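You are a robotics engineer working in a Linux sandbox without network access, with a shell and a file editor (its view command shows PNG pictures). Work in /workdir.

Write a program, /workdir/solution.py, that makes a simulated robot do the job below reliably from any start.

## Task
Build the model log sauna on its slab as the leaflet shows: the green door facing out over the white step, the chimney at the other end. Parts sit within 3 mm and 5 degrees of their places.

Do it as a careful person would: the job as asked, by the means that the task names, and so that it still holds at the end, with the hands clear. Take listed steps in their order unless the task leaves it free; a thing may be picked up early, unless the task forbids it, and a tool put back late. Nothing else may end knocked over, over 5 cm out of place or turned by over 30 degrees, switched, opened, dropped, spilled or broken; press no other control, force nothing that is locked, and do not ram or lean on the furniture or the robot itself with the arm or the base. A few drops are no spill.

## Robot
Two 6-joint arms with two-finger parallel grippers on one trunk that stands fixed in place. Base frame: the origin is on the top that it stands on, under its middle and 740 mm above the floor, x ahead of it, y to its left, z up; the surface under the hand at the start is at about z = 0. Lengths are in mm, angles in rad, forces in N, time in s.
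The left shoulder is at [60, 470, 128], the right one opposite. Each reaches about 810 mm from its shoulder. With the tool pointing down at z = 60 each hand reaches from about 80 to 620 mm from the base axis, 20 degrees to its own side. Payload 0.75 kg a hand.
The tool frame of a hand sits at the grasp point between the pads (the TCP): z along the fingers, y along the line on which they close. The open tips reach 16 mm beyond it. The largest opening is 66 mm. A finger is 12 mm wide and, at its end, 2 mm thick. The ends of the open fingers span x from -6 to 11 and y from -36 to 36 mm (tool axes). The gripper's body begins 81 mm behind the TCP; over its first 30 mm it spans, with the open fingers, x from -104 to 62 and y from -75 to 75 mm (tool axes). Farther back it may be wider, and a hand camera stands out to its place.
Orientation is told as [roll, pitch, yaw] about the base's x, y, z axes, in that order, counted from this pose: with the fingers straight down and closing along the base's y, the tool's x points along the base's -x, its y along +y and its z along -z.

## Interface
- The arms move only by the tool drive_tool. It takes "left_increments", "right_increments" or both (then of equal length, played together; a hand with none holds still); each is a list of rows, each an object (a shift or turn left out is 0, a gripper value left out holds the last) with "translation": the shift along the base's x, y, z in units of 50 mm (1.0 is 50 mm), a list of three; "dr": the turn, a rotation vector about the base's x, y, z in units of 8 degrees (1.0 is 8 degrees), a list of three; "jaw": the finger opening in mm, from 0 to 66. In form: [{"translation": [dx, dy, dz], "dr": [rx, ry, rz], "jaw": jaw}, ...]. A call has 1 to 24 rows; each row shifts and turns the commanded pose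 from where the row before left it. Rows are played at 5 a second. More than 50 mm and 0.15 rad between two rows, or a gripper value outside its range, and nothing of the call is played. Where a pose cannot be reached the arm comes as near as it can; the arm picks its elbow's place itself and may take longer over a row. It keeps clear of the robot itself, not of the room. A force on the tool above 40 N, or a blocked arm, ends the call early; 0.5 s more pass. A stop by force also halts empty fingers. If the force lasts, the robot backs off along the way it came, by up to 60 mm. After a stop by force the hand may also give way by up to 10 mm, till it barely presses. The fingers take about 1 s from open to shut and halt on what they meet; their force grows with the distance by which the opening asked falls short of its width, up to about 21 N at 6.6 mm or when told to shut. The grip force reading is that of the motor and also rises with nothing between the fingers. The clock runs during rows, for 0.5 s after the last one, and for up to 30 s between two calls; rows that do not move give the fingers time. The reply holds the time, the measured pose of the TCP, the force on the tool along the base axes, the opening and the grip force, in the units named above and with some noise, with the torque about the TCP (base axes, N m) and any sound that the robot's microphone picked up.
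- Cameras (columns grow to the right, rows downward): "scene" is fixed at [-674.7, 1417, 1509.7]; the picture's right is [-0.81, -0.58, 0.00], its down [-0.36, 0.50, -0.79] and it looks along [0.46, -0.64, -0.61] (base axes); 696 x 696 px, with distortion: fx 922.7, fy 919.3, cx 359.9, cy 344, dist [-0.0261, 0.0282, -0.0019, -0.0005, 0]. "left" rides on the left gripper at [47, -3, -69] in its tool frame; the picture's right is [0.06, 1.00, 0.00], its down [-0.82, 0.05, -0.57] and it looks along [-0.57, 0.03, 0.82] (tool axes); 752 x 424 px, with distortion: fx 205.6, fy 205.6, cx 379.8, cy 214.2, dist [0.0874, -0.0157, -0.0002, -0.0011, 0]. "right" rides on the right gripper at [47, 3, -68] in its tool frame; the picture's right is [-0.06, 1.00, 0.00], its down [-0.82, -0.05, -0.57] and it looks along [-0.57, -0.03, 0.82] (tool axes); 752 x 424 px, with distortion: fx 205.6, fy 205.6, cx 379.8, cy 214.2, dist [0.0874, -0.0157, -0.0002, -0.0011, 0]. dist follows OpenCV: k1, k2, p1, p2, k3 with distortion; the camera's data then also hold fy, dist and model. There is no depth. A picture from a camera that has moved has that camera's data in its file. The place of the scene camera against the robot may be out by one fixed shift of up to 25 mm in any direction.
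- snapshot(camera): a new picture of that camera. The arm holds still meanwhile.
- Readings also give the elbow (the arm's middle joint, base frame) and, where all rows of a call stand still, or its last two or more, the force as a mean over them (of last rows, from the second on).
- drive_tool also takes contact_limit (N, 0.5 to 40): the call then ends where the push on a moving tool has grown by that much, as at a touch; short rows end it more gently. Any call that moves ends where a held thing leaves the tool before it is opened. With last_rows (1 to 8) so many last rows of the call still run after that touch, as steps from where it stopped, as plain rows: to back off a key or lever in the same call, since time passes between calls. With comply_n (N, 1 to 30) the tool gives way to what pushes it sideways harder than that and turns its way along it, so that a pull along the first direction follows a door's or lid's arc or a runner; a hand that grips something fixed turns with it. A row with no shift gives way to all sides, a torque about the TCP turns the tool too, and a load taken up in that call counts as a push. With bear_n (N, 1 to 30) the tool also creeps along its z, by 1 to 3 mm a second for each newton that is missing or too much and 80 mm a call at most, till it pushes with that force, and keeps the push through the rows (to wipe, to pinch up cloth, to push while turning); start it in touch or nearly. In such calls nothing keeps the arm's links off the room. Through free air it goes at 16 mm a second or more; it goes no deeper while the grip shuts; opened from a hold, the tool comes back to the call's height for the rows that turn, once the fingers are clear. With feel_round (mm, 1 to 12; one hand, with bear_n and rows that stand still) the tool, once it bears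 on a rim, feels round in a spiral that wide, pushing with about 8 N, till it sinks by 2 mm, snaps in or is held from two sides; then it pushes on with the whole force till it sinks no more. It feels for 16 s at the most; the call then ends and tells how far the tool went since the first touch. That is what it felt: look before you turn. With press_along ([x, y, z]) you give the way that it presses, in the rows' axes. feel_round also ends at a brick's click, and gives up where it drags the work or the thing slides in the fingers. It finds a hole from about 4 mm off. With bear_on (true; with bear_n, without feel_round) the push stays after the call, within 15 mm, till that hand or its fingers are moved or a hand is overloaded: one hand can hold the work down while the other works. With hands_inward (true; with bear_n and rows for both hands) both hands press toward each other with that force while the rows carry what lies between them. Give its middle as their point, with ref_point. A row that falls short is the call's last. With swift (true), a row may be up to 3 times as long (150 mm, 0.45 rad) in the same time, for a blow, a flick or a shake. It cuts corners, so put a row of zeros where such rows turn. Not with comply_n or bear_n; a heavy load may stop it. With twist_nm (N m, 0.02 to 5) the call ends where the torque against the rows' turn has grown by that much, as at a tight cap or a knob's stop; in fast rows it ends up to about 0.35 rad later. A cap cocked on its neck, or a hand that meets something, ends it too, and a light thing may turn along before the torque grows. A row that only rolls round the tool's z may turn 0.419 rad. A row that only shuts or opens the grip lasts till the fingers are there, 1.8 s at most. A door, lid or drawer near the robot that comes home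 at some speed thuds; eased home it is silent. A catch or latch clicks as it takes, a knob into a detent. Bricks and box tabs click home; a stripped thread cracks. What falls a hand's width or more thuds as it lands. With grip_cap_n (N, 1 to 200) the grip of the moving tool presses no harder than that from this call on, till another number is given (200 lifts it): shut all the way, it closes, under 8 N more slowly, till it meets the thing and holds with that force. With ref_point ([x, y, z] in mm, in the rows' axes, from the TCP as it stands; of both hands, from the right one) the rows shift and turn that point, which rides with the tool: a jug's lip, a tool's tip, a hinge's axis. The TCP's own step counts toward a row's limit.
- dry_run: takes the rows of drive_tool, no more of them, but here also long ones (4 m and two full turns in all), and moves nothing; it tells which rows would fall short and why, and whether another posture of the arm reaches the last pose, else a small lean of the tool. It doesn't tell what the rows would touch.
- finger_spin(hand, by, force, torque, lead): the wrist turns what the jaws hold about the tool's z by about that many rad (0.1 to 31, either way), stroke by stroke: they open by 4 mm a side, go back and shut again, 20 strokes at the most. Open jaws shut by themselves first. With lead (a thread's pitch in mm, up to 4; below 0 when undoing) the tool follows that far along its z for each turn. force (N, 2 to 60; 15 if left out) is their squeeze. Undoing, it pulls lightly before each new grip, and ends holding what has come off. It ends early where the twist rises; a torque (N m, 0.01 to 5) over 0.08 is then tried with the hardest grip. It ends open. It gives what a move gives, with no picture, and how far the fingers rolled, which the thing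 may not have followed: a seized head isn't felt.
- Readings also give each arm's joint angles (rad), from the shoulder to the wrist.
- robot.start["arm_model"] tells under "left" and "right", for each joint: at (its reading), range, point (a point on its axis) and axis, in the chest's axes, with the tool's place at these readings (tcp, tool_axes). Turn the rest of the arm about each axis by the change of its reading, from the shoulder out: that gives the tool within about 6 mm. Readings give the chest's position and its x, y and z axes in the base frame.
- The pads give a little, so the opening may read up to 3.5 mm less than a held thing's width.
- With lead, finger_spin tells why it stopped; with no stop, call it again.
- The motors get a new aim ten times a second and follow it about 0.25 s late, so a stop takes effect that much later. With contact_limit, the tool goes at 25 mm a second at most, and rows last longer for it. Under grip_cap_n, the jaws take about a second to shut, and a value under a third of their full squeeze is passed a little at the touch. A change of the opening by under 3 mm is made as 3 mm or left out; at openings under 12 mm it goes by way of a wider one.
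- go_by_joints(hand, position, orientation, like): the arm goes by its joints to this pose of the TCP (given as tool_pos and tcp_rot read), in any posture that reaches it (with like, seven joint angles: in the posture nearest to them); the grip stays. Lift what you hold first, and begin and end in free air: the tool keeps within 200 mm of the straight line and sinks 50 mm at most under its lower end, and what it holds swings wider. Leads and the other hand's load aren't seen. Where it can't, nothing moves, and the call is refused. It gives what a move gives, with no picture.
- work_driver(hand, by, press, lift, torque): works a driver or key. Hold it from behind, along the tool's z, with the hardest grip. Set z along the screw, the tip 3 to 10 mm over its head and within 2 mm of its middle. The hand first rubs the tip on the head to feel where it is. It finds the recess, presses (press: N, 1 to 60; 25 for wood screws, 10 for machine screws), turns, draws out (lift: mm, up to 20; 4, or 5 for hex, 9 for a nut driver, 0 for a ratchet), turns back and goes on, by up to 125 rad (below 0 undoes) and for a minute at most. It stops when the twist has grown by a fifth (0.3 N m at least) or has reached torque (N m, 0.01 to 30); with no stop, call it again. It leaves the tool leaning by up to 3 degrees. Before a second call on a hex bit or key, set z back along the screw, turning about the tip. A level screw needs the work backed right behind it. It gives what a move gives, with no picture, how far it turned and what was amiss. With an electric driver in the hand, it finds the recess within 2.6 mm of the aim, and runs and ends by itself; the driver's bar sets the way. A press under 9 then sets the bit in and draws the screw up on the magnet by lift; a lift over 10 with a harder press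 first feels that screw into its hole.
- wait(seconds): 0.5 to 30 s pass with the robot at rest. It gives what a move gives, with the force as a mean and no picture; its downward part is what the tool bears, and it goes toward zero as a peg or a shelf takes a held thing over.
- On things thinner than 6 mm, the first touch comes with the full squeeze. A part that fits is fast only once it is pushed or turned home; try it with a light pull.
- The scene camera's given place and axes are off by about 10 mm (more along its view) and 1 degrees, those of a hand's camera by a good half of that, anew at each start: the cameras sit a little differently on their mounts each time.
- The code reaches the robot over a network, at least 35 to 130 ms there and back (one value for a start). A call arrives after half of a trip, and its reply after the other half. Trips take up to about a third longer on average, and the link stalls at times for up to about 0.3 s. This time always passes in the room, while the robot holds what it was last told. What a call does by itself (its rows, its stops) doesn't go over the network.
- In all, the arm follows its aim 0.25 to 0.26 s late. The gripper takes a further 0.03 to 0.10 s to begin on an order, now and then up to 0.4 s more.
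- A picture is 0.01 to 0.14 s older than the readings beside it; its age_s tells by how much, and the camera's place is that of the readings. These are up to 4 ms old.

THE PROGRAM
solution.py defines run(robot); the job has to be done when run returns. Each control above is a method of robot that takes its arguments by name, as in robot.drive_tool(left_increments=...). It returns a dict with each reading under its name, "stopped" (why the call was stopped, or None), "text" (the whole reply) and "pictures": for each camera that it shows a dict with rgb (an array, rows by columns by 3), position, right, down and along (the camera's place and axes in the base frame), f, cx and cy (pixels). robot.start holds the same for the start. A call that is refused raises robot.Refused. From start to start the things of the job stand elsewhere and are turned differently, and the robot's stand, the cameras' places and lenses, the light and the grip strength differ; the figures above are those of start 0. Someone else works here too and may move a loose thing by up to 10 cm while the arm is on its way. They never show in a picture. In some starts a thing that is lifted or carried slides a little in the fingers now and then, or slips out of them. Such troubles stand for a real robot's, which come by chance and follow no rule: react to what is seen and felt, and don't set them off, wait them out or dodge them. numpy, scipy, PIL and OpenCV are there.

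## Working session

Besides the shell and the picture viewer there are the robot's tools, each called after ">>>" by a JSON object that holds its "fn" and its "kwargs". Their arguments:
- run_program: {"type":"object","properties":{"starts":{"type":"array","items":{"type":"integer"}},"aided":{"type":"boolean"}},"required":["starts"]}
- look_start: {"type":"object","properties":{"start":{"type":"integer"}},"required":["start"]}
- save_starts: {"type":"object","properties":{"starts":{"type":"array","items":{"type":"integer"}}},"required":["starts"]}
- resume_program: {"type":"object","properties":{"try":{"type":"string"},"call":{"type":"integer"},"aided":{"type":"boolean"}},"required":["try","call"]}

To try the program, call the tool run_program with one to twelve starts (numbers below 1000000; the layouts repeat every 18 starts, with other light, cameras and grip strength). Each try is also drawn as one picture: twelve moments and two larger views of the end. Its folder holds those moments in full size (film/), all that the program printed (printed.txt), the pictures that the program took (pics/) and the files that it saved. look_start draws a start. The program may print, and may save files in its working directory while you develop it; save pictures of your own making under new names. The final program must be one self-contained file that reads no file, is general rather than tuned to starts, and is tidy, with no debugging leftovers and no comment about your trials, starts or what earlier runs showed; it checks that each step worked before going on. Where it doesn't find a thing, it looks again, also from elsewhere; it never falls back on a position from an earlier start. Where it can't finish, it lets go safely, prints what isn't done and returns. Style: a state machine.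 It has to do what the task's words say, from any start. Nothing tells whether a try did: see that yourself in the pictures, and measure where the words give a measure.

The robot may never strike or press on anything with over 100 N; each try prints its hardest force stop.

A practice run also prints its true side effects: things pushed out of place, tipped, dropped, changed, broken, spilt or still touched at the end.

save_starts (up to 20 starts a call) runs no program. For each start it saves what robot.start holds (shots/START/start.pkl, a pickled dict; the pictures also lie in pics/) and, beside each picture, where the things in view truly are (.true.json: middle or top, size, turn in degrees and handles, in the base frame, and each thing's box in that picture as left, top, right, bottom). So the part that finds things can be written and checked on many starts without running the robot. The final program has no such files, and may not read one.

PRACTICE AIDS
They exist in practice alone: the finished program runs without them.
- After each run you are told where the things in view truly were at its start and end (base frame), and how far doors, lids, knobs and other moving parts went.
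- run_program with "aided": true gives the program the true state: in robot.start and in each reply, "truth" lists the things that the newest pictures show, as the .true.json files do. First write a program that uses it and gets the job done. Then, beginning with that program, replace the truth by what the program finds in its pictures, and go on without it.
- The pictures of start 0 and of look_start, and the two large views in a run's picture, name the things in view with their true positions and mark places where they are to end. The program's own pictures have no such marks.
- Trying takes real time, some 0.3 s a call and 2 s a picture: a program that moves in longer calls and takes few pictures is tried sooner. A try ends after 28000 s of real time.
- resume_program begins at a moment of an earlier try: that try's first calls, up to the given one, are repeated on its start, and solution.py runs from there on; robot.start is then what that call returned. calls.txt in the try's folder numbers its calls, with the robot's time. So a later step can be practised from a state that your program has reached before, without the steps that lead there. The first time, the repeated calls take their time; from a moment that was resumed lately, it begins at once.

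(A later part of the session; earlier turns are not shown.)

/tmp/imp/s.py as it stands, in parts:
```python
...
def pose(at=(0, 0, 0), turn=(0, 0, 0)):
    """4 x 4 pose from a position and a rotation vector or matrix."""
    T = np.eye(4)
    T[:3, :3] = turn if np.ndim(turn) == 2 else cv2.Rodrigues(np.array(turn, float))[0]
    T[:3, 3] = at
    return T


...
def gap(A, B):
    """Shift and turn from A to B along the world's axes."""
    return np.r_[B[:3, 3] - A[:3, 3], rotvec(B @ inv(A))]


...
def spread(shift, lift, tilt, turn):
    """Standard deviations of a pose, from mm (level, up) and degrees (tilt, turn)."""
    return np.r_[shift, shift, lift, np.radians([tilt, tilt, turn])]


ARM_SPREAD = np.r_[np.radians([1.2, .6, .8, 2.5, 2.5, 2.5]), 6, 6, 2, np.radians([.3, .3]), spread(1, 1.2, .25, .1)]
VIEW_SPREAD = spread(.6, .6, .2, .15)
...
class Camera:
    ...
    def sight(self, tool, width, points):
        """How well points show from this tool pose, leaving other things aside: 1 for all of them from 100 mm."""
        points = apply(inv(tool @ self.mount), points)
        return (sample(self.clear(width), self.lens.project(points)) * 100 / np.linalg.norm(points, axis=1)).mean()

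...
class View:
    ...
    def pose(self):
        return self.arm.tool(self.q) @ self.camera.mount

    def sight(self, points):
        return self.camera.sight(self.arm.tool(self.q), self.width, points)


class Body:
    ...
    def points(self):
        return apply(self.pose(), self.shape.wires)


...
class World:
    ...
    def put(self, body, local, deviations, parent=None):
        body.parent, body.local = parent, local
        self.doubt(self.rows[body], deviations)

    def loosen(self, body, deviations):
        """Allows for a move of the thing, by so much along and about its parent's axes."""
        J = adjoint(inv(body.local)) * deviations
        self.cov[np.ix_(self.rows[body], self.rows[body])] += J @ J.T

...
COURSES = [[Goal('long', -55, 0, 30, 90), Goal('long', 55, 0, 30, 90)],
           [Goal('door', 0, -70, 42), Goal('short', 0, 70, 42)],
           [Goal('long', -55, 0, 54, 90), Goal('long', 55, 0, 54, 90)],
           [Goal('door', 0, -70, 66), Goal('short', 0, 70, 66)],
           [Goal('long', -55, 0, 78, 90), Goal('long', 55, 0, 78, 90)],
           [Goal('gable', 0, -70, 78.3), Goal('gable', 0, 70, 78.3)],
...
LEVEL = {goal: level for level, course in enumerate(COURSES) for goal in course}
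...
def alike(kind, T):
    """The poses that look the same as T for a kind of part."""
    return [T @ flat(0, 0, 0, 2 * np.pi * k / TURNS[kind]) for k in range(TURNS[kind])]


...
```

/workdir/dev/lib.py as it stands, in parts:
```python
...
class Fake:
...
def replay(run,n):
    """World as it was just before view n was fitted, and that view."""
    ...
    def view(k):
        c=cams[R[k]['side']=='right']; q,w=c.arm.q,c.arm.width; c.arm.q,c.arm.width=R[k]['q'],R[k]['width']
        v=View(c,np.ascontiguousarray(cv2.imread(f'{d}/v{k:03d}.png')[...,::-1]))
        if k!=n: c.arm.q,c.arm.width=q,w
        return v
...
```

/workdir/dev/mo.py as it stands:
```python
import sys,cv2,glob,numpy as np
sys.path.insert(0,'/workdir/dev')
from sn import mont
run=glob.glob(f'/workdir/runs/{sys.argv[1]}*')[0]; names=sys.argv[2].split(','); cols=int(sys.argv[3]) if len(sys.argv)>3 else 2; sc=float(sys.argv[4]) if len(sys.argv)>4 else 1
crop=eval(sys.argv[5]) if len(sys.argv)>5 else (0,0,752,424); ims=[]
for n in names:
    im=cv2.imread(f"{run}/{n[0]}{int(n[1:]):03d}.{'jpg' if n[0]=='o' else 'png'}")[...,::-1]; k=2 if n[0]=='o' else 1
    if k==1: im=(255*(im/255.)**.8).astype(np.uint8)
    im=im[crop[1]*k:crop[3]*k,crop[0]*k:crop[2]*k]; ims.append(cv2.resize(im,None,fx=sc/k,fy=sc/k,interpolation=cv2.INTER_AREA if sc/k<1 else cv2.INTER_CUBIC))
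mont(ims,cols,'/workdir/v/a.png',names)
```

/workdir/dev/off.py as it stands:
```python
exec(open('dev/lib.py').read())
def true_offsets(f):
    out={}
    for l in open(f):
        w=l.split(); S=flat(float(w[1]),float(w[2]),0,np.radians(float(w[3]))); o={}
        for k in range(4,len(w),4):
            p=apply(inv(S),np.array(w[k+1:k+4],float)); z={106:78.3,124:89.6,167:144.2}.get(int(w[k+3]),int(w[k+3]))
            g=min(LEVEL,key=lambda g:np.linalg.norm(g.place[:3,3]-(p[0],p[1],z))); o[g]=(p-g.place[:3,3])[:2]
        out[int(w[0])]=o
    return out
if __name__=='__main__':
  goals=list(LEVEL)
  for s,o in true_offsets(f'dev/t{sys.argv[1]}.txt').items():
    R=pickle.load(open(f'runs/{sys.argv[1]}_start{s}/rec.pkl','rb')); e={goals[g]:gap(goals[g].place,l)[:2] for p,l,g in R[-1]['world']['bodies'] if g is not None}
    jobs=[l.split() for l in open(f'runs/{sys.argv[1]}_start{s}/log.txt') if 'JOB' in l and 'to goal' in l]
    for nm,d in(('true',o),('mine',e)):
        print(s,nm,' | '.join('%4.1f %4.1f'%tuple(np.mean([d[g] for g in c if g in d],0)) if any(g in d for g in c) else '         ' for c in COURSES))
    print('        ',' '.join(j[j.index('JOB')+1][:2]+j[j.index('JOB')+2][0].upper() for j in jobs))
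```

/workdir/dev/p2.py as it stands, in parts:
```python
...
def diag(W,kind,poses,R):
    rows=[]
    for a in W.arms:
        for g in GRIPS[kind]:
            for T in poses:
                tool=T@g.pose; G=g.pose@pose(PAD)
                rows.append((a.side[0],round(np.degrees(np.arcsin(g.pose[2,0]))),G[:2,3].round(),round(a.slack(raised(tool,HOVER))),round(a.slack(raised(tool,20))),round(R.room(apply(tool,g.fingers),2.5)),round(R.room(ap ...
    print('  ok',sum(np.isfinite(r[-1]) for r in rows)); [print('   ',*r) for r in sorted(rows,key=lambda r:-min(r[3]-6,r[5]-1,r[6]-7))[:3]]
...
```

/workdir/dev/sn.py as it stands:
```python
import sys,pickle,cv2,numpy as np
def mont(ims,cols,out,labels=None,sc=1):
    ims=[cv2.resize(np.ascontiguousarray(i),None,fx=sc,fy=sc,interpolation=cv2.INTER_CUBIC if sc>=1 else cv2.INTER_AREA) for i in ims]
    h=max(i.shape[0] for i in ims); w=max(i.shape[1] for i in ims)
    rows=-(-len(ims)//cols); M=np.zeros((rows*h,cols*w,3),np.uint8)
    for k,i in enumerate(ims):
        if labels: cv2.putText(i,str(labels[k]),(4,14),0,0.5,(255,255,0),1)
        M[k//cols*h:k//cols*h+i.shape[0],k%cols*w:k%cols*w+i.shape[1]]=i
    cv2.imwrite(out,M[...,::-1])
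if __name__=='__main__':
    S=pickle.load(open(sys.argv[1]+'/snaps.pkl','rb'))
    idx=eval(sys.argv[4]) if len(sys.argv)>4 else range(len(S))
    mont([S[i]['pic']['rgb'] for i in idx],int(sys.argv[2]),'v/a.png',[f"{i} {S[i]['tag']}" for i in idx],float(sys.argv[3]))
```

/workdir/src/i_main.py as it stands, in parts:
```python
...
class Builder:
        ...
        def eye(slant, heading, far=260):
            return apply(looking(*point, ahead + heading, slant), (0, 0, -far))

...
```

```bash
cd /workdir && sed -n '1,30p' src/b_shapes.py | grep -n "DIM" -A12 | head -30; sed -n '40,138p' src/c_edges.py; cat > dev/rp1.py <<'E'
"""replays a run's views of the house through the filter; variant by env"""
exec(open('dev/off.py').read().split("if __name__")[0])
import os
goals=list(LEVEL); P=eval('dict(%s)'%os.environ.get('P',''))
if 'view' in P: VIEW_SPREAD=spread(*P['view'])
def rest_on(W,body,local,below,dev):
    W.put(body,local,np.zeros(6),W.slab); A=np.eye(len(W.cov))
    for o in below: A[np.ix_(W.rows[body][:3],W.rows[o][:3])]=local[:3,:3].T@np.diag([1,1,0])@o.local[:3,:3]/len(below)
    W.cov=A@W.cov@A.T; W.loosen(body,dev)
def levels(d): return ' | '.join('%4.1f %4.1f'%tuple(np.mean([d[g] for g in c if g in d],0)) if any(g in d for g in c) else '         ' for c in COURSES)
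def go(run,true):
    W,v=replay(run,20); R=W.R; hist={}
    for k in range(20,len(R)):
        x=R[k]; bodies=x['world']['bodies'][2:]
        if sum(g is not None for _,_,g in bodies)<sum(bool(p.goal) for p in W.parts): break
        for p,(par,l,g) in zip(W.parts,bodies):
            if g is None:
                W.put(p,l,np.zeros(6),{None:None,'slab':W.slab,'left':W.arms[0],'right':W.arms[1]}[par])
            elif not p.goal:
                G=goals[g]; below=[o for o in W.parts if o.goal and LEVEL[o.goal]==LEVEL[G]-1]
                off=np.mean([gap(o.goal.place,o.local)[:3] for o in below] or [np.zeros(3)],0)*(1,1,0); place=min(alike(G.kind,G.place),key=lambda T:abs(gap(T,l)[3:]).sum())
                if P.get('walk'): rest_on(W,p,pose(off)@place,below,spread(P['walk']*(3 if G.kind=='roof' else 1),.3,.3,.4))
                else: W.put(p,pose(.8*off)@place,spread(.8,.3,.3,.4),W.slab)
                p.goal=G; W.__dict__.setdefault('new',[]).append(p)
                for j in range(k-1,0,-1):
                    if R[j]['state']!='verify': break
                    fit(W,j)
                if P.get('drift'):
                    for a in W.arms: W.cov[W.rows[a][:-6],W.rows[a][:-6]]+=(ARM_SPREAD*P['drift'])**2
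                hist[LEVEL[G]]={p.goal:gap(p.goal.place,p.local)[:2] for p in W.parts if p.goal}
        if x['state']!='verify' and not(P.get('once') and x['state']=='align' and R[k+1]['state']=='align'): fit(W,k)
        if any(p.goal and p.kind=='roof' for p in W.parts): break
    t=np.mean([true[g] for g in COURSES[0] if g in true],0)*.7; true={g:o-t for g,o in true.items()}
    print(run,'true',levels(true)); 
    for lv in(3,5,6): print(run,' at%d'%lv,levels(hist[lv]))
    err=lambda lv,at:np.mean([hist[at][g]-true[g] for g in COURSES[lv] if g in true],0)
    print('ERR',*err(3,3).round(2),*err(5,5).round(2),*err(5,6).round(2),flush=True)
def fit(W,k):
    v=W.view(k); v.arm.q,v.arm.width=v.q,v.width
    m=[b for b in [W.slab]+[p for p in W.parts if p.goal] if v.sight(b.points())>.05]
    if m: W.fit(v,m)
if __name__=='__main__':
  T=true_offsets('dev/t024.txt')
  for s in list(T)[int(sys.argv[1])::2]: go(f'024_start{s}',T[s])
E
cat > dev/rp.sh <<'E'
export OMP_NUM_THREADS=1 OPENBLAS_NUM_THREADS=1
python dev/${S:-rp1}.py 0 > /tmp/rp_a.txt 2>&1 & python dev/${S:-rp1}.py 1 > /tmp/rp_b.txt 2>&1; wait
[ -n "$V" ] && cat /tmp/rp_a.txt /tmp/rp_b.txt | grep -v ERR
cat /tmp/rp_a.txt /tmp/rp_b.txt | python -c "
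import sys,numpy as np
e=np.array([l.split()[1:] for l in sys.stdin if l.startswith('ERR')],float); print('$P',len(e),'rms',np.sqrt((e**2).mean(0)).round(2),'mean',e.mean(0).round(2))"
E
time V=1 P="walk=.5" sh dev/rp.sh
```

```text
5:DIM = dict(half_w=10., half_h=11.7, web=6., round=6.3, notch=10.55, chamfer=1.5, short=55., long=70.,
6-           slab_x=89.6, slab_y=114.5, slab_t=17.9, house_y=8., step_x=24.9, step_y0=-108., step_y1=-84.5, step_h=7.,
7-           door_x=17., door_y0=-12.5, door_y1=-4.5, door_z=11.3,
8-           g_eave=18., g_top=55.7, g_slot=8.3, g_floor=43.7, b_w=7., b_h=8.7, b_web=3.95, b_round=4.4, b_notch=10.6, b_chamfer=1.35,
9-           r_x=92.3, r_y=104.9, r_slope=0.533, r_t=4.35, r_board=5.85, r_top=68.1, r_board_y=104.9, s_y=50., s_out=13.5, r_gap=13.5,
10-           s_top=66.6, c_body=10., c_cap=12., c_cap_t=3.6, c_flue=6., c_h=46.,
11-           l_lean=170., l_top=295., l_half=210.)
12-
13-
14-class Shape:
15-    """A solid made of convex pieces, each given as (material, corner points)."""
16-
17-    def __init__(self, pieces):
def cast(scene, rays):
    """First hit of each ray among the (shape, pose in the camera's frame) of a scene."""
    depth, material = np.full(len(rays), np.inf), np.full(len(rays), TABLE)
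    normal, index = np.zeros((len(rays), 3)), np.full(len(rays), -1)
    for k, (shape, T) in enumerate(scene):
        d, m, n = shape.cast(inv(T)[:3, 3], rays @ T[:3, :3])
        hit = d < depth
        depth[hit], material[hit], normal[hit], index[hit] = d[hit], m[hit], n[hit] @ T[:3, :3].T, k
    return depth, material, normal, index


class Outline:
    """Points on the visible edges of some members of a scene, and the materials on both sides."""

    def __init__(self, lens, clear, scene, members, spacing=5.):
        columns = []
        for k in members:
            shape, T = scene[k]
            a, b = shape.points[shape.ends.T]
            facing = np.einsum('efk,ek->ef', shape.normals, inv(T)[:3, 3] - a) > 0
            edges = np.flatnonzero((facing[:, 0] != facing[:, 1]) | (facing[:, 0] & shape.sharp))
            length = np.linalg.norm(b - a, axis=1)[edges]
            counts = np.where(length > 2.4, np.ceil(length / 1.2), 0).astype(int)
            edge = np.repeat(edges, counts)
            share = np.concatenate([np.zeros(0)] + [(np.arange(n) + 0.5) / n for n in counts])
            local = a[edge] + share[:, None] * (b - a)[edge]
            columns.append((np.full(len(edge), k), edge, share, local, apply(T, local), unit(b - a)[edge] @ T[:3, :3].T))
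        self.member, self.edge, self.share, self.local, self.point, self.along = map(np.concatenate, zip(*columns))
        self.pixel = lens.project(self.point)
        self.tangent = (lens.project(self.point + 0.05 * self.along) - self.pixel) / 0.05
        stride = 1.2 * np.linalg.norm(self.tangent, axis=1)
        seen = (self.pixel > 0).all(1) & (self.pixel < lens.size - 1).all(1) & (stride > 0.15) & (stride < 100)
        travelled = np.cumsum(np.where(seen, stride, 0)) // spacing
        self.keep(seen & (np.diff(travelled, prepend=-1) > 0))
        self.keep(sample(clear, self.pixel) > 0.99)
        self.tangent = unit(self.tangent)
        self.normal = self.tangent[:, ::-1] * (1, -1)
        across = unit(np.cross(self.point, self.along))
        rate = ((lens.project(self.point + 0.05 * across) - self.pixel) * self.normal).sum(1) / 0.05
        rate = np.where(abs(rate) > 1e-3, rate, 1e-3)[:, None]
        self.across, self.sight = across / rate, across * rate
        sides = [cast(scene, self.point + s * 0.04 * self.across) for s in (-1, 1)]
        depth, self.material, normal, index = (np.stack(pair, 1) for pair in zip(*sides))
        distance = np.linalg.norm(self.point, axis=1)
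        behind = (depth.clip(0, 9) - 1) * distance[:, None]
        near = np.minimum(behind[:, 0], behind[:, 1])
        self.step = abs(behind[:, 0] - behind[:, 1]) > 3
        stuff = np.where(self.material == PALE_NOTCH, PALE, self.material)
        differ = self.step | (stuff[:, 0] != stuff[:, 1]) | ((normal[:, 0] * normal[:, 1]).sum(1) < 0.65)
        own = ((index == self.member[:, None]) & (behind < 9)).any(1)
        self.keep((near > -1.5) & own & differ)

    def keep(self, chosen):
        vars(self).update({name: column[chosen] for name, column in vars(self).items()})

    def responses(self, image, clear, reach):
        """Edge strength along each point's normal, in steps of one pixel: as a change from one material to the other, and of brightness alone."""
        offsets = np.arange(-reach - 3, reach + 4)
        line = self.pixel[:, None] + offsets[:, None] * self.normal[:, None]
        profile = sum(sample(image, line + t * self.tangent[:, None], 100) for t in (-1.5, 0, 1.5)) / 3
        slope = profile[:, 2:] - profile[:, :-2]
        level = (profile[:, 2:] + profile[:, :-2]) / 2
        faint = (self.material[:, 0] == self.material[:, 1]) | (np.isin(self.material.max(1), (PALE, PALE_NOTCH)) & (self.material.min(1) == TABLE))
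        change = np.where(faint[:, None], 0, COLOURS[self.material[:, 1]] - COLOURS[self.material[:, 0]])
        axis = change @ np.linalg.inv(SHADING)
        axes = np.stack([axis / ((axis * change).sum(1, keepdims=True) + 1e-9), np.outer(np.where(faint, 2.5, 1.4), (1, 0, 0))]) @ TO_COLOUR
        strength = np.einsum('nkc,anc->ank', slope / level, axes)
        strength[1] = abs(strength[1]) * (faint | (self.material != GREEN).all(1))[:, None]
        free = sample(clear, line) > 0.99
        return slope, level, axes, faint, np.where(free[:, 2:] & free[:, :-2], strength, 0)

    def match(self, image, clear, reach):
        """Finds each point's edge within its reach (pixels): sets its miss, its weight and its plane of sight."""
        reach = np.broadcast_to(reach, len(self.point))[:, None]
        widest = int(np.ceil(reach.max(initial=1)))
        slope, level, axes, faint, strengths = self.responses(image, clear, widest)
        strength = strengths.max(0)
        offsets, rows = np.arange(-widest, widest + 1), np.arange(len(strength))
        inner = strength[:, 2:-2]
        peaks = inner.clip(0, 1) * (inner >= strength[:, 1:-3]) * (inner >= strength[:, 3:-1]) * (abs(offsets) <= reach + 0.5)
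        best = (peaks * np.exp(-0.5 * (offsets / (0.8 * reach)) ** 2)).argmax(1)
        window = slope[rows[:, None], best[:, None] + np.arange(5)] / level[rows, best + 2][:, None]
        fine = np.einsum('nkc,nc->nk', window, axes[strengths[:, rows, best + 2].argmax(0), rows])
        fine *= np.sign(fine[:, 2:3])
        top = fine[:, 1:4].argmax(1) + 1
        left, middle, right = (fine[rows, top + k] for k in (-1, 0, 1))
        vertex = (0.5 * (left - right) / np.minimum(left - 2 * middle + right, -1e-6)).clip(-0.7, 0.7)
        self.offset = offsets[best] + top - 2 + vertex
        self.worth = np.where(faint, 0.3, 1)
        self.weight = ((peaks[rows, best] - 0.1) / 0.2).clip(0, 1) * self.worth
        sight = unit(np.cross(self.point + self.offset[:, None] * self.across, self.along))
        self.sight = sight / (sight * self.across).sum(1, keepdims=True)
        self.miss = (self.sight * self.point).sum(1)

    def slopes(self):
        """How each point's miss changes as its thing steps along and about the camera's axes."""
        return np.c_[self.sight, np.cross(self.point, self.sight)]


024_start220 true -0.3  0.0 | -0.5 -1.0 | -1.3  0.0 | -1.5 -1.0 | -1.2  0.1 | -1.5  1.0 |           | -2.3  0.0 | -1.4  0.0
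024_start220  at3 -0.3 -0.4 | -0.3 -0.4 | -0.5 -0.5 | -0.8 -0.2 |           |           |           |           |          
024_start220  at5 -0.3 -0.3 | -0.3 -0.4 | -0.6 -0.4 | -0.9 -0.0 | -0.9  0.2 | -1.1  0.4 |           |           |          
024_start220  at6 -0.3 -0.3 | -0.3 -0.4 | -0.6 -0.4 | -1.0 -0.0 | -0.9  0.2 | -1.2  0.3 | -1.4  0.4 |           |          
024_start232 true -0.3  0.0 | -0.1 -0.5 | -0.4  0.5 | -0.9  0.4 | -0.4  0.1 | -0.3  0.1 |           |  0.2  0.2 | -0.1 -0.8
024_start232  at3 -0.1  0.1 | -0.3 -0.1 | -0.7  0.3 | -0.7  0.3 |           |           |           |           |          
024_start232  at5 -0.2  0.0 | -0.4 -0.1 | -0.7  0.3 | -0.4  0.3 | -0.4  0.4 | -0.6 -0.0 |           |           |          
024_start232  at6 -0.2  0.0 | -0.4 -0.1 | -0.7  0.3 | -0.4  0.3 | -0.4  0.3 | -0.7 -0.0 | -0.5 -0.4 |           |          
024_start234 true  0.0  0.2 | -1.0  0.2 | -1.0  1.1 | -1.5  1.1 | -1.0  1.6 | -1.0  2.1 |           | -1.0  1.6 | -1.0  2.6
024_start234  at3  0.2  0.1 |  0.0  0.2 | -0.1  0.3 | -0.1  0.3 |           |           |           |           |          
024_start234  at5  0.2  0.2 | -0.0  0.2 | -0.1  0.4 | -0.2  0.5 | -0.6  1.0 | -0.9  1.4 |           |           |          
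024_start234  at6  0.1  0.2 | -0.0  0.2 | -0.1  0.4 | -0.3  0.5 | -0.7  1.0 | -0.9  1.3 | -0.3  1.3 |           |          
024_start236 true -0.0  0.2 | -0.2 -0.8 | -0.5  0.3 | -0.6 -0.2 | -0.7  1.2 | -0.4  0.9 |           | -0.3  1.7 | -0.4  2.4
024_start236  at3 -0.1  0.2 | -0.2  0.4 | -0.5 -0.0 | -0.2 -0.2 |           |           |           |           |          
024_start236  at5 -0.1  0.2 | -0.2  0.4 | -0.5 -0.0 | -0.4 -0.1 | -0.5  0.4 | -1.3  0.4 |           |           |          
024_start236  at6 -0.1  0.2 | -0.2  0.4 | -0.5 -0.0 | -0.5 -0.1 | -0.6  0.4 | -1.3  0.4 | -1.0  0.6 |           |          
024_start238 true -0.3  0.2 | -0.3  0.2 | -0.3  0.2 | -0.3  0.2 | -0.3  0.2 | -0.3  0.2 | -0.3 -0.3 |           |          
024_start238  at3 -0.2  0.1 | -0.1  0.2 | -0.4  0.1 | -0.6 -0.1 |           |           |           |           |          
024_start238  at5 -0.2  0.1 | -0.1  0.2 | -0.4  0.1 | -0.7 -0.0 | -0.9  0.2 | -0.8  0.1 |           |           |          
024_start238  at6 -0.2  0.1 | -0.1  0.2 | -0.4  0.1 | -0.7 -0.0 | -0.8  0.2 | -0.6  0.1 | -0.7  0.1 |           |          
024_start241 true  0.3  0.3 |  0.8 -0.3 |  0.4  0.8 | -0.1 -0.9 |  1.5  1.0 |  1.0  1.0 |           |  1.5  2.2 |  2.3  2.3
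024_start241  at3  0.0  0.1 |  0.0  0.1 |  0.8  0.6 |  1.0  0.7 |           |           |           |           |          
024_start241  at5  0.0  0.1 |  0.0  0.1 |  0.8  0.6 |  0.8  0.7 |  0.7  1.0 |  0.5  0.8 |           |           |          
024_start241  at6  0.0  0.1 |  0.0  0.1 |  0.8  0.6 |  0.9  0.7 |  0.7  1.0 |  0.5  0.8 |  0.2  0.9 |           |          
024_start222 true  0.1  0.3 |  0.6 -0.2 |  0.6  0.3 |  0.6 -0.7 |  0.6 -0.2 |  1.6 -0.2 |           |  1.6 -1.7 |  1.8 -1.7
024_start222  at3 -0.1  0.2 |  0.4  0.2 |  0.6  0.4 |  0.6  0.5 |           |           |           |           |          
024_start222  at5 -0.0  0.3 |  0.5  0.2 |  0.7  0.4 |  0.7  0.8 |  0.7  0.6 |  0.6  0.8 |           |           |          
024_start222  at6  0.0  0.3 |  0.5  0.2 |  0.7  0.4 |  0.7  0.7 |  0.6  0.7 |  0.5  0.8 |  1.1  0.2 |           |          
024_start233 true -0.2  0.1 | -0.1 -0.3 | -0.1 -0.3 | -1.1 -0.5 | -1.2  0.0 | -1.7  0.5 |           | -1.6 -0.5 | -1.7 -0.2
024_start233  at3  0.2  0.2 |  0.0  0.1 |  0.3  0.1 | -0.0 -0.2 |           |           |           |           |          
024_start233  at5  0.1  0.2 |  0.0  0.1 |  0.2  0.1 | -0.2 -0.2 | -0.2 -0.2 | -0.3  0.1 |           |           |          
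024_start233  at6  0.1  0.2 | -0.0  0.1 |  0.2  0.1 | -0.2 -0.2 | -0.3 -0.1 | -0.4  0.1 | -0.6 -0.3 |           |          
024_start235 true  0.1  0.2 |  0.2 -0.3 |  0.7 -0.1 |  0.6 -1.3 |  1.2  0.0 |  1.8 -0.3 |           |  1.0  0.5 |  3.1 -0.2
024_start235  at3 -0.3 -0.3 | -0.6 -0.1 | -0.7 -0.2 | -0.9 -0.1 |           |           |           |           |          
024_start235  at5 -0.4 -0.3 | -0.6 -0.2 | -0.7 -0.2 | -0.9 -0.4 | -1.1 -0.6 | -1.1 -0.7 |           |           |          
024_start235  at6 -0.3 -0.3 | -0.6 -0.2 | -0.8 -0.2 | -0.9 -0.4 | -1.2 -0.6 | -1.2 -0.6 | -1.7 -1.0 |           |          
024_start237 true  0.2 -0.2 |  0.2 -0.2 | -0.8 -0.1 | -0.8 -0.1 | -0.7  1.5 | -0.2  0.3 |           | -0.8 -0.6 | -1.0 -0.6
024_start237  at3 -0.1 -0.0 | -0.2  0.0 | -0.1  0.0 |  0.2 -0.1 |           |           |           |           |          
024_start237  at5 -0.0 -0.0 | -0.2  0.0 | -0.1  0.0 |  0.1 -0.1 | -0.3  0.2 | -0.6  0.3 |           |           |          
024_start237  at6  0.0 -0.0 | -0.2  0.0 | -0.1  0.0 |  0.1 -0.1 | -0.3  0.2 | -0.6  0.3 | -0.7  0.8 |           |          
024_start240 true -0.0 -0.0 |  1.0  0.0 |  0.9  1.0 |  0.9  0.5 |  0.9  1.5 |  0.4  1.5 |           | -0.1  1.5 |  0.1  1.5
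024_start240  at3  0.2 -0.2 |  0.1 -0.4 |  0.1 -0.1 |  0.7  0.2 |           |           |           |           |          
024_start240  at5  0.2 -0.2 |  0.1 -0.4 |  0.2  0.0 |  0.6  0.4 |  0.5  0.4 |  0.2  0.7 |           |           |          
024_start240  at6  0.3 -0.2 |  0.2 -0.4 |  0.3  0.0 |  0.6  0.5 |  0.4  0.4 |  0.2  0.7 |  0.6  1.1 |           |          
walk=.5 11 rms [0.87 0.8  1.22 0.52 1.25 0.53] mean [ 0.32  0.34 -0.59 -0.26 -0.61 -0.25]
real	3m20.446s
user	5m50.203s
sys	0m4.234s
```

```bash
cd /workdir && export OMP_NUM_THREADS=1 OPENBLAS_NUM_THREADS=1; (python dev/sv1.py 024_start239 > /tmp/sv239.txt 2>&1 &); for k in lo sh do ga be ro ch; do cat runs/02[34]_start2{21,22,23,24,26,27,28,29,3?,4?}/log.txt 2>/dev/null | awk -v k=$k '/JOB/{f=($0 ~ "JOB "k && $0 ~ /to goal/)} f&&/load.*to seat \[/{a=$0} f&&/lower/{l=$0} f&&/RELEASE/{sub(/.*to seat \[/,"",a); sub(/\].*/,"",a); sub(/.*lower[^[]*\[/,"",l); sub(/\]/,"",l); print a, l}' | python -c "
import sys,numpy as np
e=np.array([l.split() for l in sys.stdin],float); e=e[abs(e[:,6:8]).max(1)<3]; print('$k',len(e),'rms at release',np.sqrt((e[:,6:]**2).mean(0)).round(2),'mean',e[:,6:9].mean(0).round(2))"; done; grep -h "seated" runs/024*/log.txt | wc -l; python dev/mo.py 024_start239 v5,v6,v7,v8 2 1.0 | tail -1; sleep 75; cat /tmp/sv239.txt
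```

```text
lo 126 rms at release [0.62 0.57 2.03 0.59 0.57 0.22] mean [0.12 0.03 1.57]
sh 42 rms at release [0.68 0.59 2.36 0.56 0.7  0.24] mean [-0.08  0.01  1.87]
do 42 rms at release [0.71 0.56 2.18 0.67 0.53 0.29] mean [-0.01  0.13  1.73]
ga 40 rms at release [0.76 0.64 1.18 0.56 0.61 0.25] mean [-0.09  0.1   0.72]
be 22 rms at release [0.81 0.75 2.63 0.6  0.76 0.28] mean [0.52 0.03 2.27]
ro 21 rms at release [0.82 0.84 1.87 0.65 0.47 0.25] mean [0.22 0.14 1.43]
ch 20 rms at release [0.99 0.89 3.15 0.51 0.73 0.37] mean [ 0.25 -0.34  1.16]
175
```

View /workdir/v/a.png

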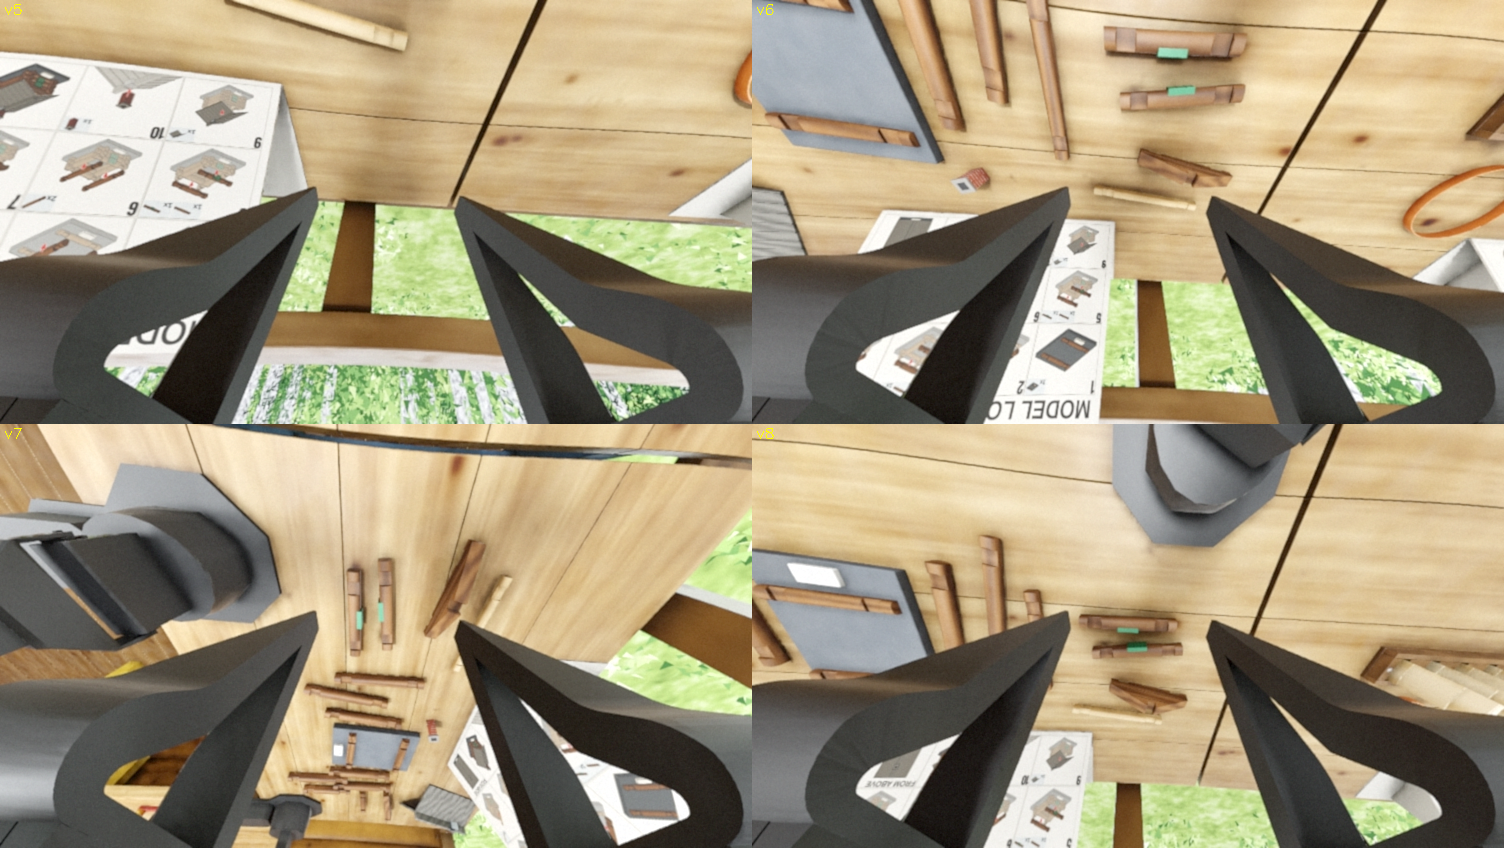

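```bash
sleep 5; cat /tmp/sv239.txt
```

```text
(no output)
```

```bash
sleep 12; cat /tmp/sv239.txt; pgrep -f sv1.py
```

```text
    short [337.52 420.67] -84 score 0.87 mark 0.00/0 seen 163
    short [ 191.54 -289.76] 2 score 0.84 mark 0.00/0 seen 134
    short [ 316.97 -359.73] -88 score 0.75 mark 0.00/0 seen 202
    short [435.71 451.53] 78 score 0.55 mark 0.00/0 seen 188
    short [438.8  450.95] 77 score 0.53 mark 0.00/0 seen 180
    short [281.16 401.94] -91 score 0.62 mark 0.00/0 seen 174
    short [286.69 402.19] -89 score 0.92 mark 0.00/0 seen 151
    short [ 409.85 -379.17] -81 score 0.54 mark 0.00/0 seen 159
    short [353.14 250.41] 0 score 0.62 mark 0.00/0 seen 171
    short [353.05 252.26] 0 score 0.65 mark 0.00/0 seen 172
    short [353.93 248.4 ] 0 score 0.63 mark 0.00/0 seen 166
    short [353.22 252.32] -1 score 0.66 mark 0.00/0 seen 164
    short [352.96 248.62] 0 score 0.61 mark 0.00/0 seen 174
    short [289.34 120.35] -8 score 0.52 mark 0.00/0 seen 186
    short [290.04 122.03] -8 score 0.61 mark 0.00/0 seen 184
    short [289.93 117.93] -9 score 0.53 mark 0.00/0 seen 181
    short [288.79 118.63] -8 score 0.50 mark 0.00/0 seen 185
    short [250.89 195.53] -10 score 0.76 mark 0.00/0 seen 170
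    short [ 183.79 -209.39] 2 score 0.59 mark 0.00/0 seen 162
    short [ 183.98 -213.93] 0 score 0.52 mark 0.00/0 seen 148
    short [ 184.06 -206.12] 0 score 0.73 mark 0.00/0 seen 156
    short [ 332.4  -165.05] -3 score 0.61 mark 0.00/0 seen 192
    short [ 332.65 -163.16] -3 score 0.62 mark 0.00/0 seen 192
    short [ 332.43 -167.05] -6 score 0.51 mark 0.00/0 seen 204
    short [ 332.41 -162.83] -4 score 0.63 mark 0.00/0 seen 191
    short [ 332.23 -166.76] -3 score 0.61 mark 0.00/0 seen 192
    short [ 296.04 -248.02] 2 score 0.76 mark 0.00/0 seen 164
    door [338.18 420.79] -84 score 0.93 mark 0.94/21 seen 172
024_start239 97 sl 2/0, lo 2/-1, lo 2/-1, lo 2/-0, lo 2/-0, lo 1/-0, lo 2/-0, do 4/-1, door:MISSING, sh!=DOOR 1/-178, sh 3/0, ga 4/0, ga 3/-0, be 4/-0, ro 4/-0, ch 2/-1
```

```bash
cd /workdir && for s in 222 241 236; do echo == $s; awk '/JOB ro13.*goal/{f=1} f' runs/024_start$s/log.txt | grep "JOB\|jaws\|lower\|seated\|load\|fit.*ro13\|VERIFY" | sed -E 's/ (lo|do|sh|ga|be)[0-9]+:[-0-9.]+\/[0-9]\b//g' | cut -c1-150; done | awk '!s[$0]++' | head -120
```

```text
== 222
[ 423  708.4] JOB ro13 right cost 2.2 lean -15 at [ 0.  0. 62.] from [ 581.7 -280.9    0.2] to goal [ 0.   8.  89.6]
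[ 428  723.8]   fit v87 ro13:0.98/169 view [-0. -0.  0. -0. -0.  0.]
[ 431  727.8]   jaws 0 11.4
[ 434  730.2]   fit v88 ro13:0.91/143 view [0. 0. 0. 0. 0. 0.]
[ 434  730.2]   load True in hand [ 0.8  0.1  2.2  0.5  0.3 -0.3] to seat  w 11.4
[ 437  737.8]   fit v89 sl:0.00/0 ro13:0.97/144 view [0. 0. 0. 0. 0. 0.]
[ 437  737.8]   load True in hand [ 0.6  0.2  2.2  0.4  0.3 -0.3] to seat [ 0.4 -4.4 46.8 -0.7  1.8  0. ] w 11.4
[ 449  748.5]   fit v90 sl:0.00/0 ro13:0.95/142 view [0. 0. 0. 0. 0. 0.]
[ 449  748.5]   load True in hand [ 0.7  0.2  2.2  0.3  0.3 -0.3] to seat [ 0.6  1.  14.3  0.5 -1.   0.2] w 11.4
[ 450  751.1]   lower 14.3 [ 1.1  1.3  3.7 -0.4 -0.7  0.2]
[ 451  751.9]   lower 3 [ 0.8  1.7  1.5 -0.6 -0.5  0.1]
[ 452  753.3]   jaws 30 29.4
[ 453  754.7] VERIFY
[ 455  755.8]   fit v91 sl:0.45/0 ro13:0.92/173 view [ 0.2  0.   0.  -0.   0.   0. ]
[ 461  770.9]   fit v92 sl:0.79/8 ro13:0.79/183 view [ 0.1 -0.2 -0.2  0.   0.   0. ]
[ 461  770.9]   fit v93 sl:0.97/6 lo4:1.00/11 ro13:0.94/185 view [-0.1  0.1 -0.  -0.   0.  -0. ]
[ 461  770.9]   fit v91 sl:0.45/0 ro13:0.92/171 view [ 0.1 -0.2  0.3  0.   0.1 -0. ]
[ 461  770.9]   fit v92 sl:0.95/8 ro13:0.96/182 view [-0.1 -0.  -0.2 -0.  -0.   0. ]
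[ 461  770.9]   fit v93 sl:0.96/6 lo4:0.90/12 ro13:0.91/183 view [-0.2  0.1 -0.2 -0.  -0.  -0. ]
[ 461  770.9]   fit v91 sl:0.45/0 ro13:0.92/171 view [-0.1 -0.1 -0.  -0.  -0.  -0. ]
[ 461  770.9]   seated True [ 0.1  2.2  0.4 -0.  -0.1  0.1]
[ 461  770.9]   fit v92 sl:0.97/8 ro13:0.97/186 view [ 0.3 -0.5  0.1  0.1  0.1  0. ]
[ 461  770.9]   fit v93 sl:0.98/6 lo4:0.99/10 ro13:0.94/183 view [ 0.1  0.3 -0.2 -0.1 -0.  -0. ]
[ 461  770.9]   fit v91 sl:0.45/0 ro13:0.92/172 view [ 0.1 -0.   0.2 -0.   0.   0. ]
[ 461  770.9] JOB ch14 left cost 1.1 lean -15 at [ 0.  0. 25.] from [404.5 112.1  -0.2] to goal [  0.   58.  144.2]
[ 466  800.4]   fit v94 sl:0.97/138 lo3:0.94/26 do6:0.88/22 ro13:0.91/48 view [ 0.3  0.4 -0.   0.2  0.1 -0.1]
[ 471  807.5]   jaws 0 19.0
[ 474  809.9]   fit v95 sl:0.96/115 lo3:0.79/23 do6:0.96/22 ro13:0.92/35 view [ 0.4  0.5  0.1  0.2  0.1 -0.1]
[ 474  809.9]   fit v95 sl:0.97/115 lo3:0.94/22 do6:0.94/24 ro13:0.98/34 ch14:0.98/71 view [ 0.4  0.5  0.2  0.2  0.1 -0.1]
[ 474  809.9]   load True in hand [-0.2  0.   2.5  0.1  0.1  0. ] to seat  w 19.0
[ 477  816.4]   fit v96 sl:0.49/0 ro13:0.97/248 view [ 0.1 -0.1  0.3  0.1 -0.1  0. ]
[ 477  816.4]   fit v96 sl:0.48/0 ro13:0.97/247 ch14:0.97/71 view [ 0.1 -0.1  0.3  0.1 -0.   0. ]
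[ 477  816.4]   load True in hand [-0.3  0.   2.7  0.3  0.2  0.1] to seat [ 2.3  2.7 41.  -2.3  2.5 -0.5] w 19.0
[ 482  822.2]   fit v97 sl:0.45/0 ro13:0.92/247 view [ 0.1  0.2  0.5  0.  -0.1  0. ]
[ 482  822.2]   fit v97 sl:0.45/0 ro13:0.92/246 ch14:0.93/72 view [ 0.1  0.2  0.5  0.  -0.1  0. ]
[ 482  822.2]   load True in hand [-0.4  0.   2.7  0.2  0.2  0.1] to seat [ 0.2  0.1 14.1  1.6 -1.4 -0. ] w 19.0
[ 483  825.9]   lower 14.1 [ 0.6 -0.4 -0.   0.6  0.1 -0.1]
[ 484  827.1]   jaws 38 37.7
[ 485  828.5] VERIFY
[ 487  829.5]   fit v98 sl:0.38/0 ro13:0.78/229 ch14:0.87/72 view [-0.3 -0.6 -1.3 -0.3  0.1  0. ]
[ 487  829.5]   seated True [-1.3  0.8  1.2 -0.1  1.4  0.3]
[ 487  829.5]   fit v98 sl:0.38/0 ro13:0.73/234 ch14:0.94/72 view [-0.3 -0.3 -0.1  0.  -0.1  0.1]
== 241
[ 612 1037.3] JOB ro13 right cost 2.7 lean 22 at [ 0.  0. 62.] from [ 611.9 -356.4    0.6] to goal [ 0.   8.  89.6]
[ 616 1050.5]   fit v130 ro13:0.97/231 view [-0.1 -0.   0.  -0.1 -0.1 -0.1]
[ 619 1054.4]   jaws 0 11.2
[ 622 1056.8]   fit v131 ro13:0.97/226 view [0. 0. 0. 0. 0. 0.]
[ 622 1056.8]   load True in hand [ 0.3 -0.   0.3 -0.   0.2  0.2] to seat  w 11.2
[ 628 1078.7]   fit v132 sl:0.00/0 ro13:0.96/232 view [0. 0. 0. 0. 0. 0.]
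[ 628 1078.7]   load True in hand [ 0.4  0.   0.3 -0.1  0.2 -0. ] to seat [ 0.1 -6.3 51.1 -2.  -1.7 -0.1] w 11.2
[ 636 1086.6]   fit v133 sl:0.00/0 ro13:0.91/228 view [0. 0. 0. 0. 0. 0.]
[ 636 1086.6]   load True in hand [ 0.4  0.   0.2 -0.1  0.1 -0.1] to seat [-0.  -0.1 14.4  0.2  1.7 -0.3] w 11.2
[ 637 1089.5]   lower 14.4 [ 0.8 -0.   4.7 -0.1  1.  -0.6]
[ 638 1090.3]   lower 3 [-0.1 -0.2  2.7 -0.2  1.1 -0.4]
[ 639 1091.5]   jaws 30 29.4
[ 640 1092.8] VERIFY
[ 642 1093.8]   fit v134 sl:0.49/0 ro13:0.98/249 view [-0.  -0.2  0.   0.  -0.  -0. ]
[ 649 1111.9]   fit v135 sl:0.42/0 ro13:0.89/176 view [-0.   0.2 -0.  -0.1 -0.  -0. ]
[ 649 1111.9]   fit v136 sl:0.70/4 ro13:0.91/198 view [ 0.1  0.2  0.1 -0.1  0.1 -0. ]
[ 649 1111.9]   fit v134 sl:0.49/0 ro13:0.97/252 view [ 0.  -0.2  0.1 -0.  -0.   0. ]
[ 649 1111.9]   fit v135 sl:0.46/0 ro13:0.94/179 view [-0.1  0.  -0.2 -0.  -0.  -0. ]
[ 649 1111.9]   fit v136 sl:0.73/4 ro13:0.93/197 view [ 0.1  0.1 -0.1 -0.1  0.1 -0. ]
[ 649 1111.9]   fit v134 sl:0.49/0 ro13:0.97/251 view [ 0.1 -0.1  0.  -0.  -0.   0. ]
[ 649 1111.9]   seated True [ 1.1  0.2  0.2  0.2  0.1 -0.8]
[ 649 1111.9]   fit v135 sl:0.41/0 ro13:0.87/177 view [-0.1  0.2  0.  -0.1 -0.  -0.1]
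[ 649 1111.9]   fit v136 sl:0.63/4 ro13:0.91/196 view [-0.1  0.2  0.2 -0.1  0.  -0. ]
[ 649 1111.9]   fit v134 sl:0.49/0 ro13:0.97/251 view [ 0.  -0.4  0.2  0.  -0.1 -0. ]
[ 649 1111.9] JOB ch14 left cost 2.1 lean 30 at [ 0.  0. 25.] from [465.9 141.6   0.9] to goal [  0.   58.  144.2]
[ 657 1137.2]   jaws 0 18.8
[ 660 1139.6]   load True in hand [-0.4 -0.2  0.1 -0.1  0.3 -0.1] to seat  w 18.8
[ 663 1145.8]   fit v139 sl:0.22/0 ro13:0.58/159 view [ 0.4 -0.5  0.3  0.1  0.1  0.1]
[ 663 1145.8]   fit v139 sl:0.44/0 ro13:0.92/160 ch14:0.99/32 view [ 0.2 -0.7  0.6  0.1  0.1  0.2]
[ 663 1145.8]   load True in hand [-0.2 -0.2  0.1 -0.1  0.5 -0.1] to seat [ 3.4  3.4 35.7  3.   0.2  0.1] w 18.8
[ 669 1151.8]   fit v140 sl:0.47/0 ro13:0.95/176 view [ 0.2 -0.6  0.7  0.1  0.1  0.1]
[ 669 1151.8]   fit v140 sl:0.45/0 ro13:0.94/177 ch14:0.95/32 view [ 0.2 -0.6  0.7  0.1  0.1  0.1]
[ 669 1151.8]   load True in hand [-0.2 -0.2  0.1 -0.1  0.8 -0.2] to seat [ 0.5  0.6 17.4 -0.3 -1.2  0. ] w 18.8
[ 670 1155.4]   lower 17.4 [ 0.1 -0.8  8.8  0.  -0.4 -0.3]
[ 671 1156.2]   lower 3 [ 0.3 -1.2  8.7  0.  -0.3 -0.3]
[ 674 1158.0]   fit v141 sl:0.47/0 ro13:0.95/169 view [-0.  -0.4  0.3 -0.   0.   0.1]
[ 674 1158.0]   fit v141 sl:0.47/0 ro13:0.95/169 ch14:0.96/33 view [-0.  -0.4  0.3 -0.   0.   0.1]
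[ 674 1158.0]   load True in hand [-0.1 -0.1  0.2 -0.1  1.1 -0.2] to seat [ 1.2 -1.5 19.5  0.2 -0.7 -0.8] w 18.8
[ 677 1161.5]   fit v142 sl:0.45/0 ro13:0.92/176 view [-0.  -0.3  0.2  0.  -0.   0. ]
[ 677 1161.5]   fit v142 sl:0.46/0 ro13:0.94/176 ch14:0.96/33 view [-0.  -0.3  0.2  0.  -0.   0. ]
[ 677 1161.5]   load True in hand [-0.1 -0.1  0.2 -0.   1.3 -0.2] to seat [ 0.3  0.3 14.1  0.8  0.3  0.2] w 18.8
[ 678 1165.0]   lower 14.1 [ 0.2 -0.2  8.8  1.1  0.8  0.5]
[ 679 1165.8]   lower 3 [ 0.4 -0.6  4.2  1.4  1.5  0.4]
[ 680 1167.4]   jaws 38 38.0
[ 681 1168.8] VERIFY
[ 683 1169.8]   fit v143 sl:0.47/0 ro13:0.96/170 ch14:0.90/43 view [-0.3  0.   0.3 -0.1 -0.   0. ]
[ 683 1169.8]   seated True [-0.6  0.1 -0.   0.2 -0.  -0.1]
[ 683 1169.8]   fit v143 sl:0.47/0 ro13:0.95/167 ch14:0.90/43 view [-0.2 -0.1  0.2 -0.  -0.   0. ]
== 236
[ 494  923.9] JOB ro13 right cost 3.7 lean 7 at [ 0.  0. 62.] from [ 597.9 -364.4    0.2] to goal [-0.   8.  89.6]
[ 498  937.8]   fit v107 ro13:1.00/219 view [-0. -0.  0. -0. -0. -0.]
[ 501  942.1]   jaws 0 11.3
[ 504  944.8]   fit v108 ro13:0.99/218 view [0. 0. 0. 0. 0. 0.]
[ 504  944.8]   load True in hand [0.8 0.1 2.1 0.2 0.2 0.3] to seat  w 11.3
[ 509  964.5]   fit v109 sl:0.00/0 ro13:0.93/215 view [0. 0. 0. 0. 0. 0.]
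[ 509  964.5]   load True in hand [0.8 0.1 2.1 0.1 0.3 0.1] to seat [ 4.2 -2.  47.4 -2.3 -2.4 -0.7] w 11.3
[ 523  978.5]   fit v110 sl:0.00/0 ro13:0.94/216 view [0. 0. 0. 0. 0. 0.]
[ 523  978.5]   load True in hand [0.9 0.1 2.1 0.1 0.3 0. ] to seat [ 0.3  0.6 14.4  1.8  1.3 -0.2] w 11.3
[ 524  982.2]   lower 14.4 [-0.   0.1  2.4  1.1  0.4 -0.2]
[ 525  983.0]   lower 2.4 [ 0.3  0.3  0.6  1.   0.3 -0.2]
[ 526  984.3]   jaws 30 29.2
[ 527  985.7] VERIFY
[ 529  986.9]   fit v111 sl:0.46/0 ro13:0.92/231 view [ 0.1  0.1  0.1 -0.   0.   0. ]
[ 536 1007.0]   fit v112 sl:0.43/0 ro13:0.88/164 view [-0.1 -0.   0.   0.  -0.   0. ]
[ 536 1007.0]   fit v113 sl:0.79/4 ro13:0.88/216 view [ 0. -0.  0. -0.  0. -0.]
[ 536 1007.0]   fit v111 sl:0.46/0 ro13:0.92/228 view [-0.   0.3  0.1 -0.   0.   0. ]
[ 536 1007.0]   fit v112 sl:0.44/0 ro13:0.89/167 view [-0.1 -0.  -0.2  0.  -0.   0. ]
[ 536 1007.0]   fit v113 sl:0.77/4 ro13:0.88/216 view [-0.  0. -0. -0. -0. -0.]
[ 536 1007.0]   fit v111 sl:0.47/0 ro13:0.93/229 view [-0.1  0.2  0.  -0.   0.   0. ]
[ 536 1007.0]   seated True [-0.3 -0.5  0.2  0.1  0.2  0.1]
[ 536 1007.0]   fit v112 sl:0.43/0 ro13:0.88/167 view [-0.1 -0.   0.1  0.  -0.   0. ]
[ 536 1007.0]   fit v113 sl:0.80/4 ro13:0.89/214 view [ 0.1 -0.   0.1 -0.   0.   0. ]
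[ 536 1007.0]   fit v111 sl:0.46/0 ro13:0.93/231 view [ 0.   0.3  0.2 -0.1  0.   0. ]
[ 536 1007.0] JOB ch14 left cost 3.7 lean 38 at [ 0.  0. 25.] from [504.8  57.9   0. ] to goal [ -0.   58.  144.2]
[ 543 1037.7]   jaws 0 18.7
[ 546 1040.2]   load True in hand [ 0.  -0.   0.1  0.1  0.2 -0. ] to seat  w 18.7
```

```bash
cd /workdir && python dev/mo.py 024_start222 o97,o98,o92,o93 2 1.0 | tail -1
```

```text
(no output)
```

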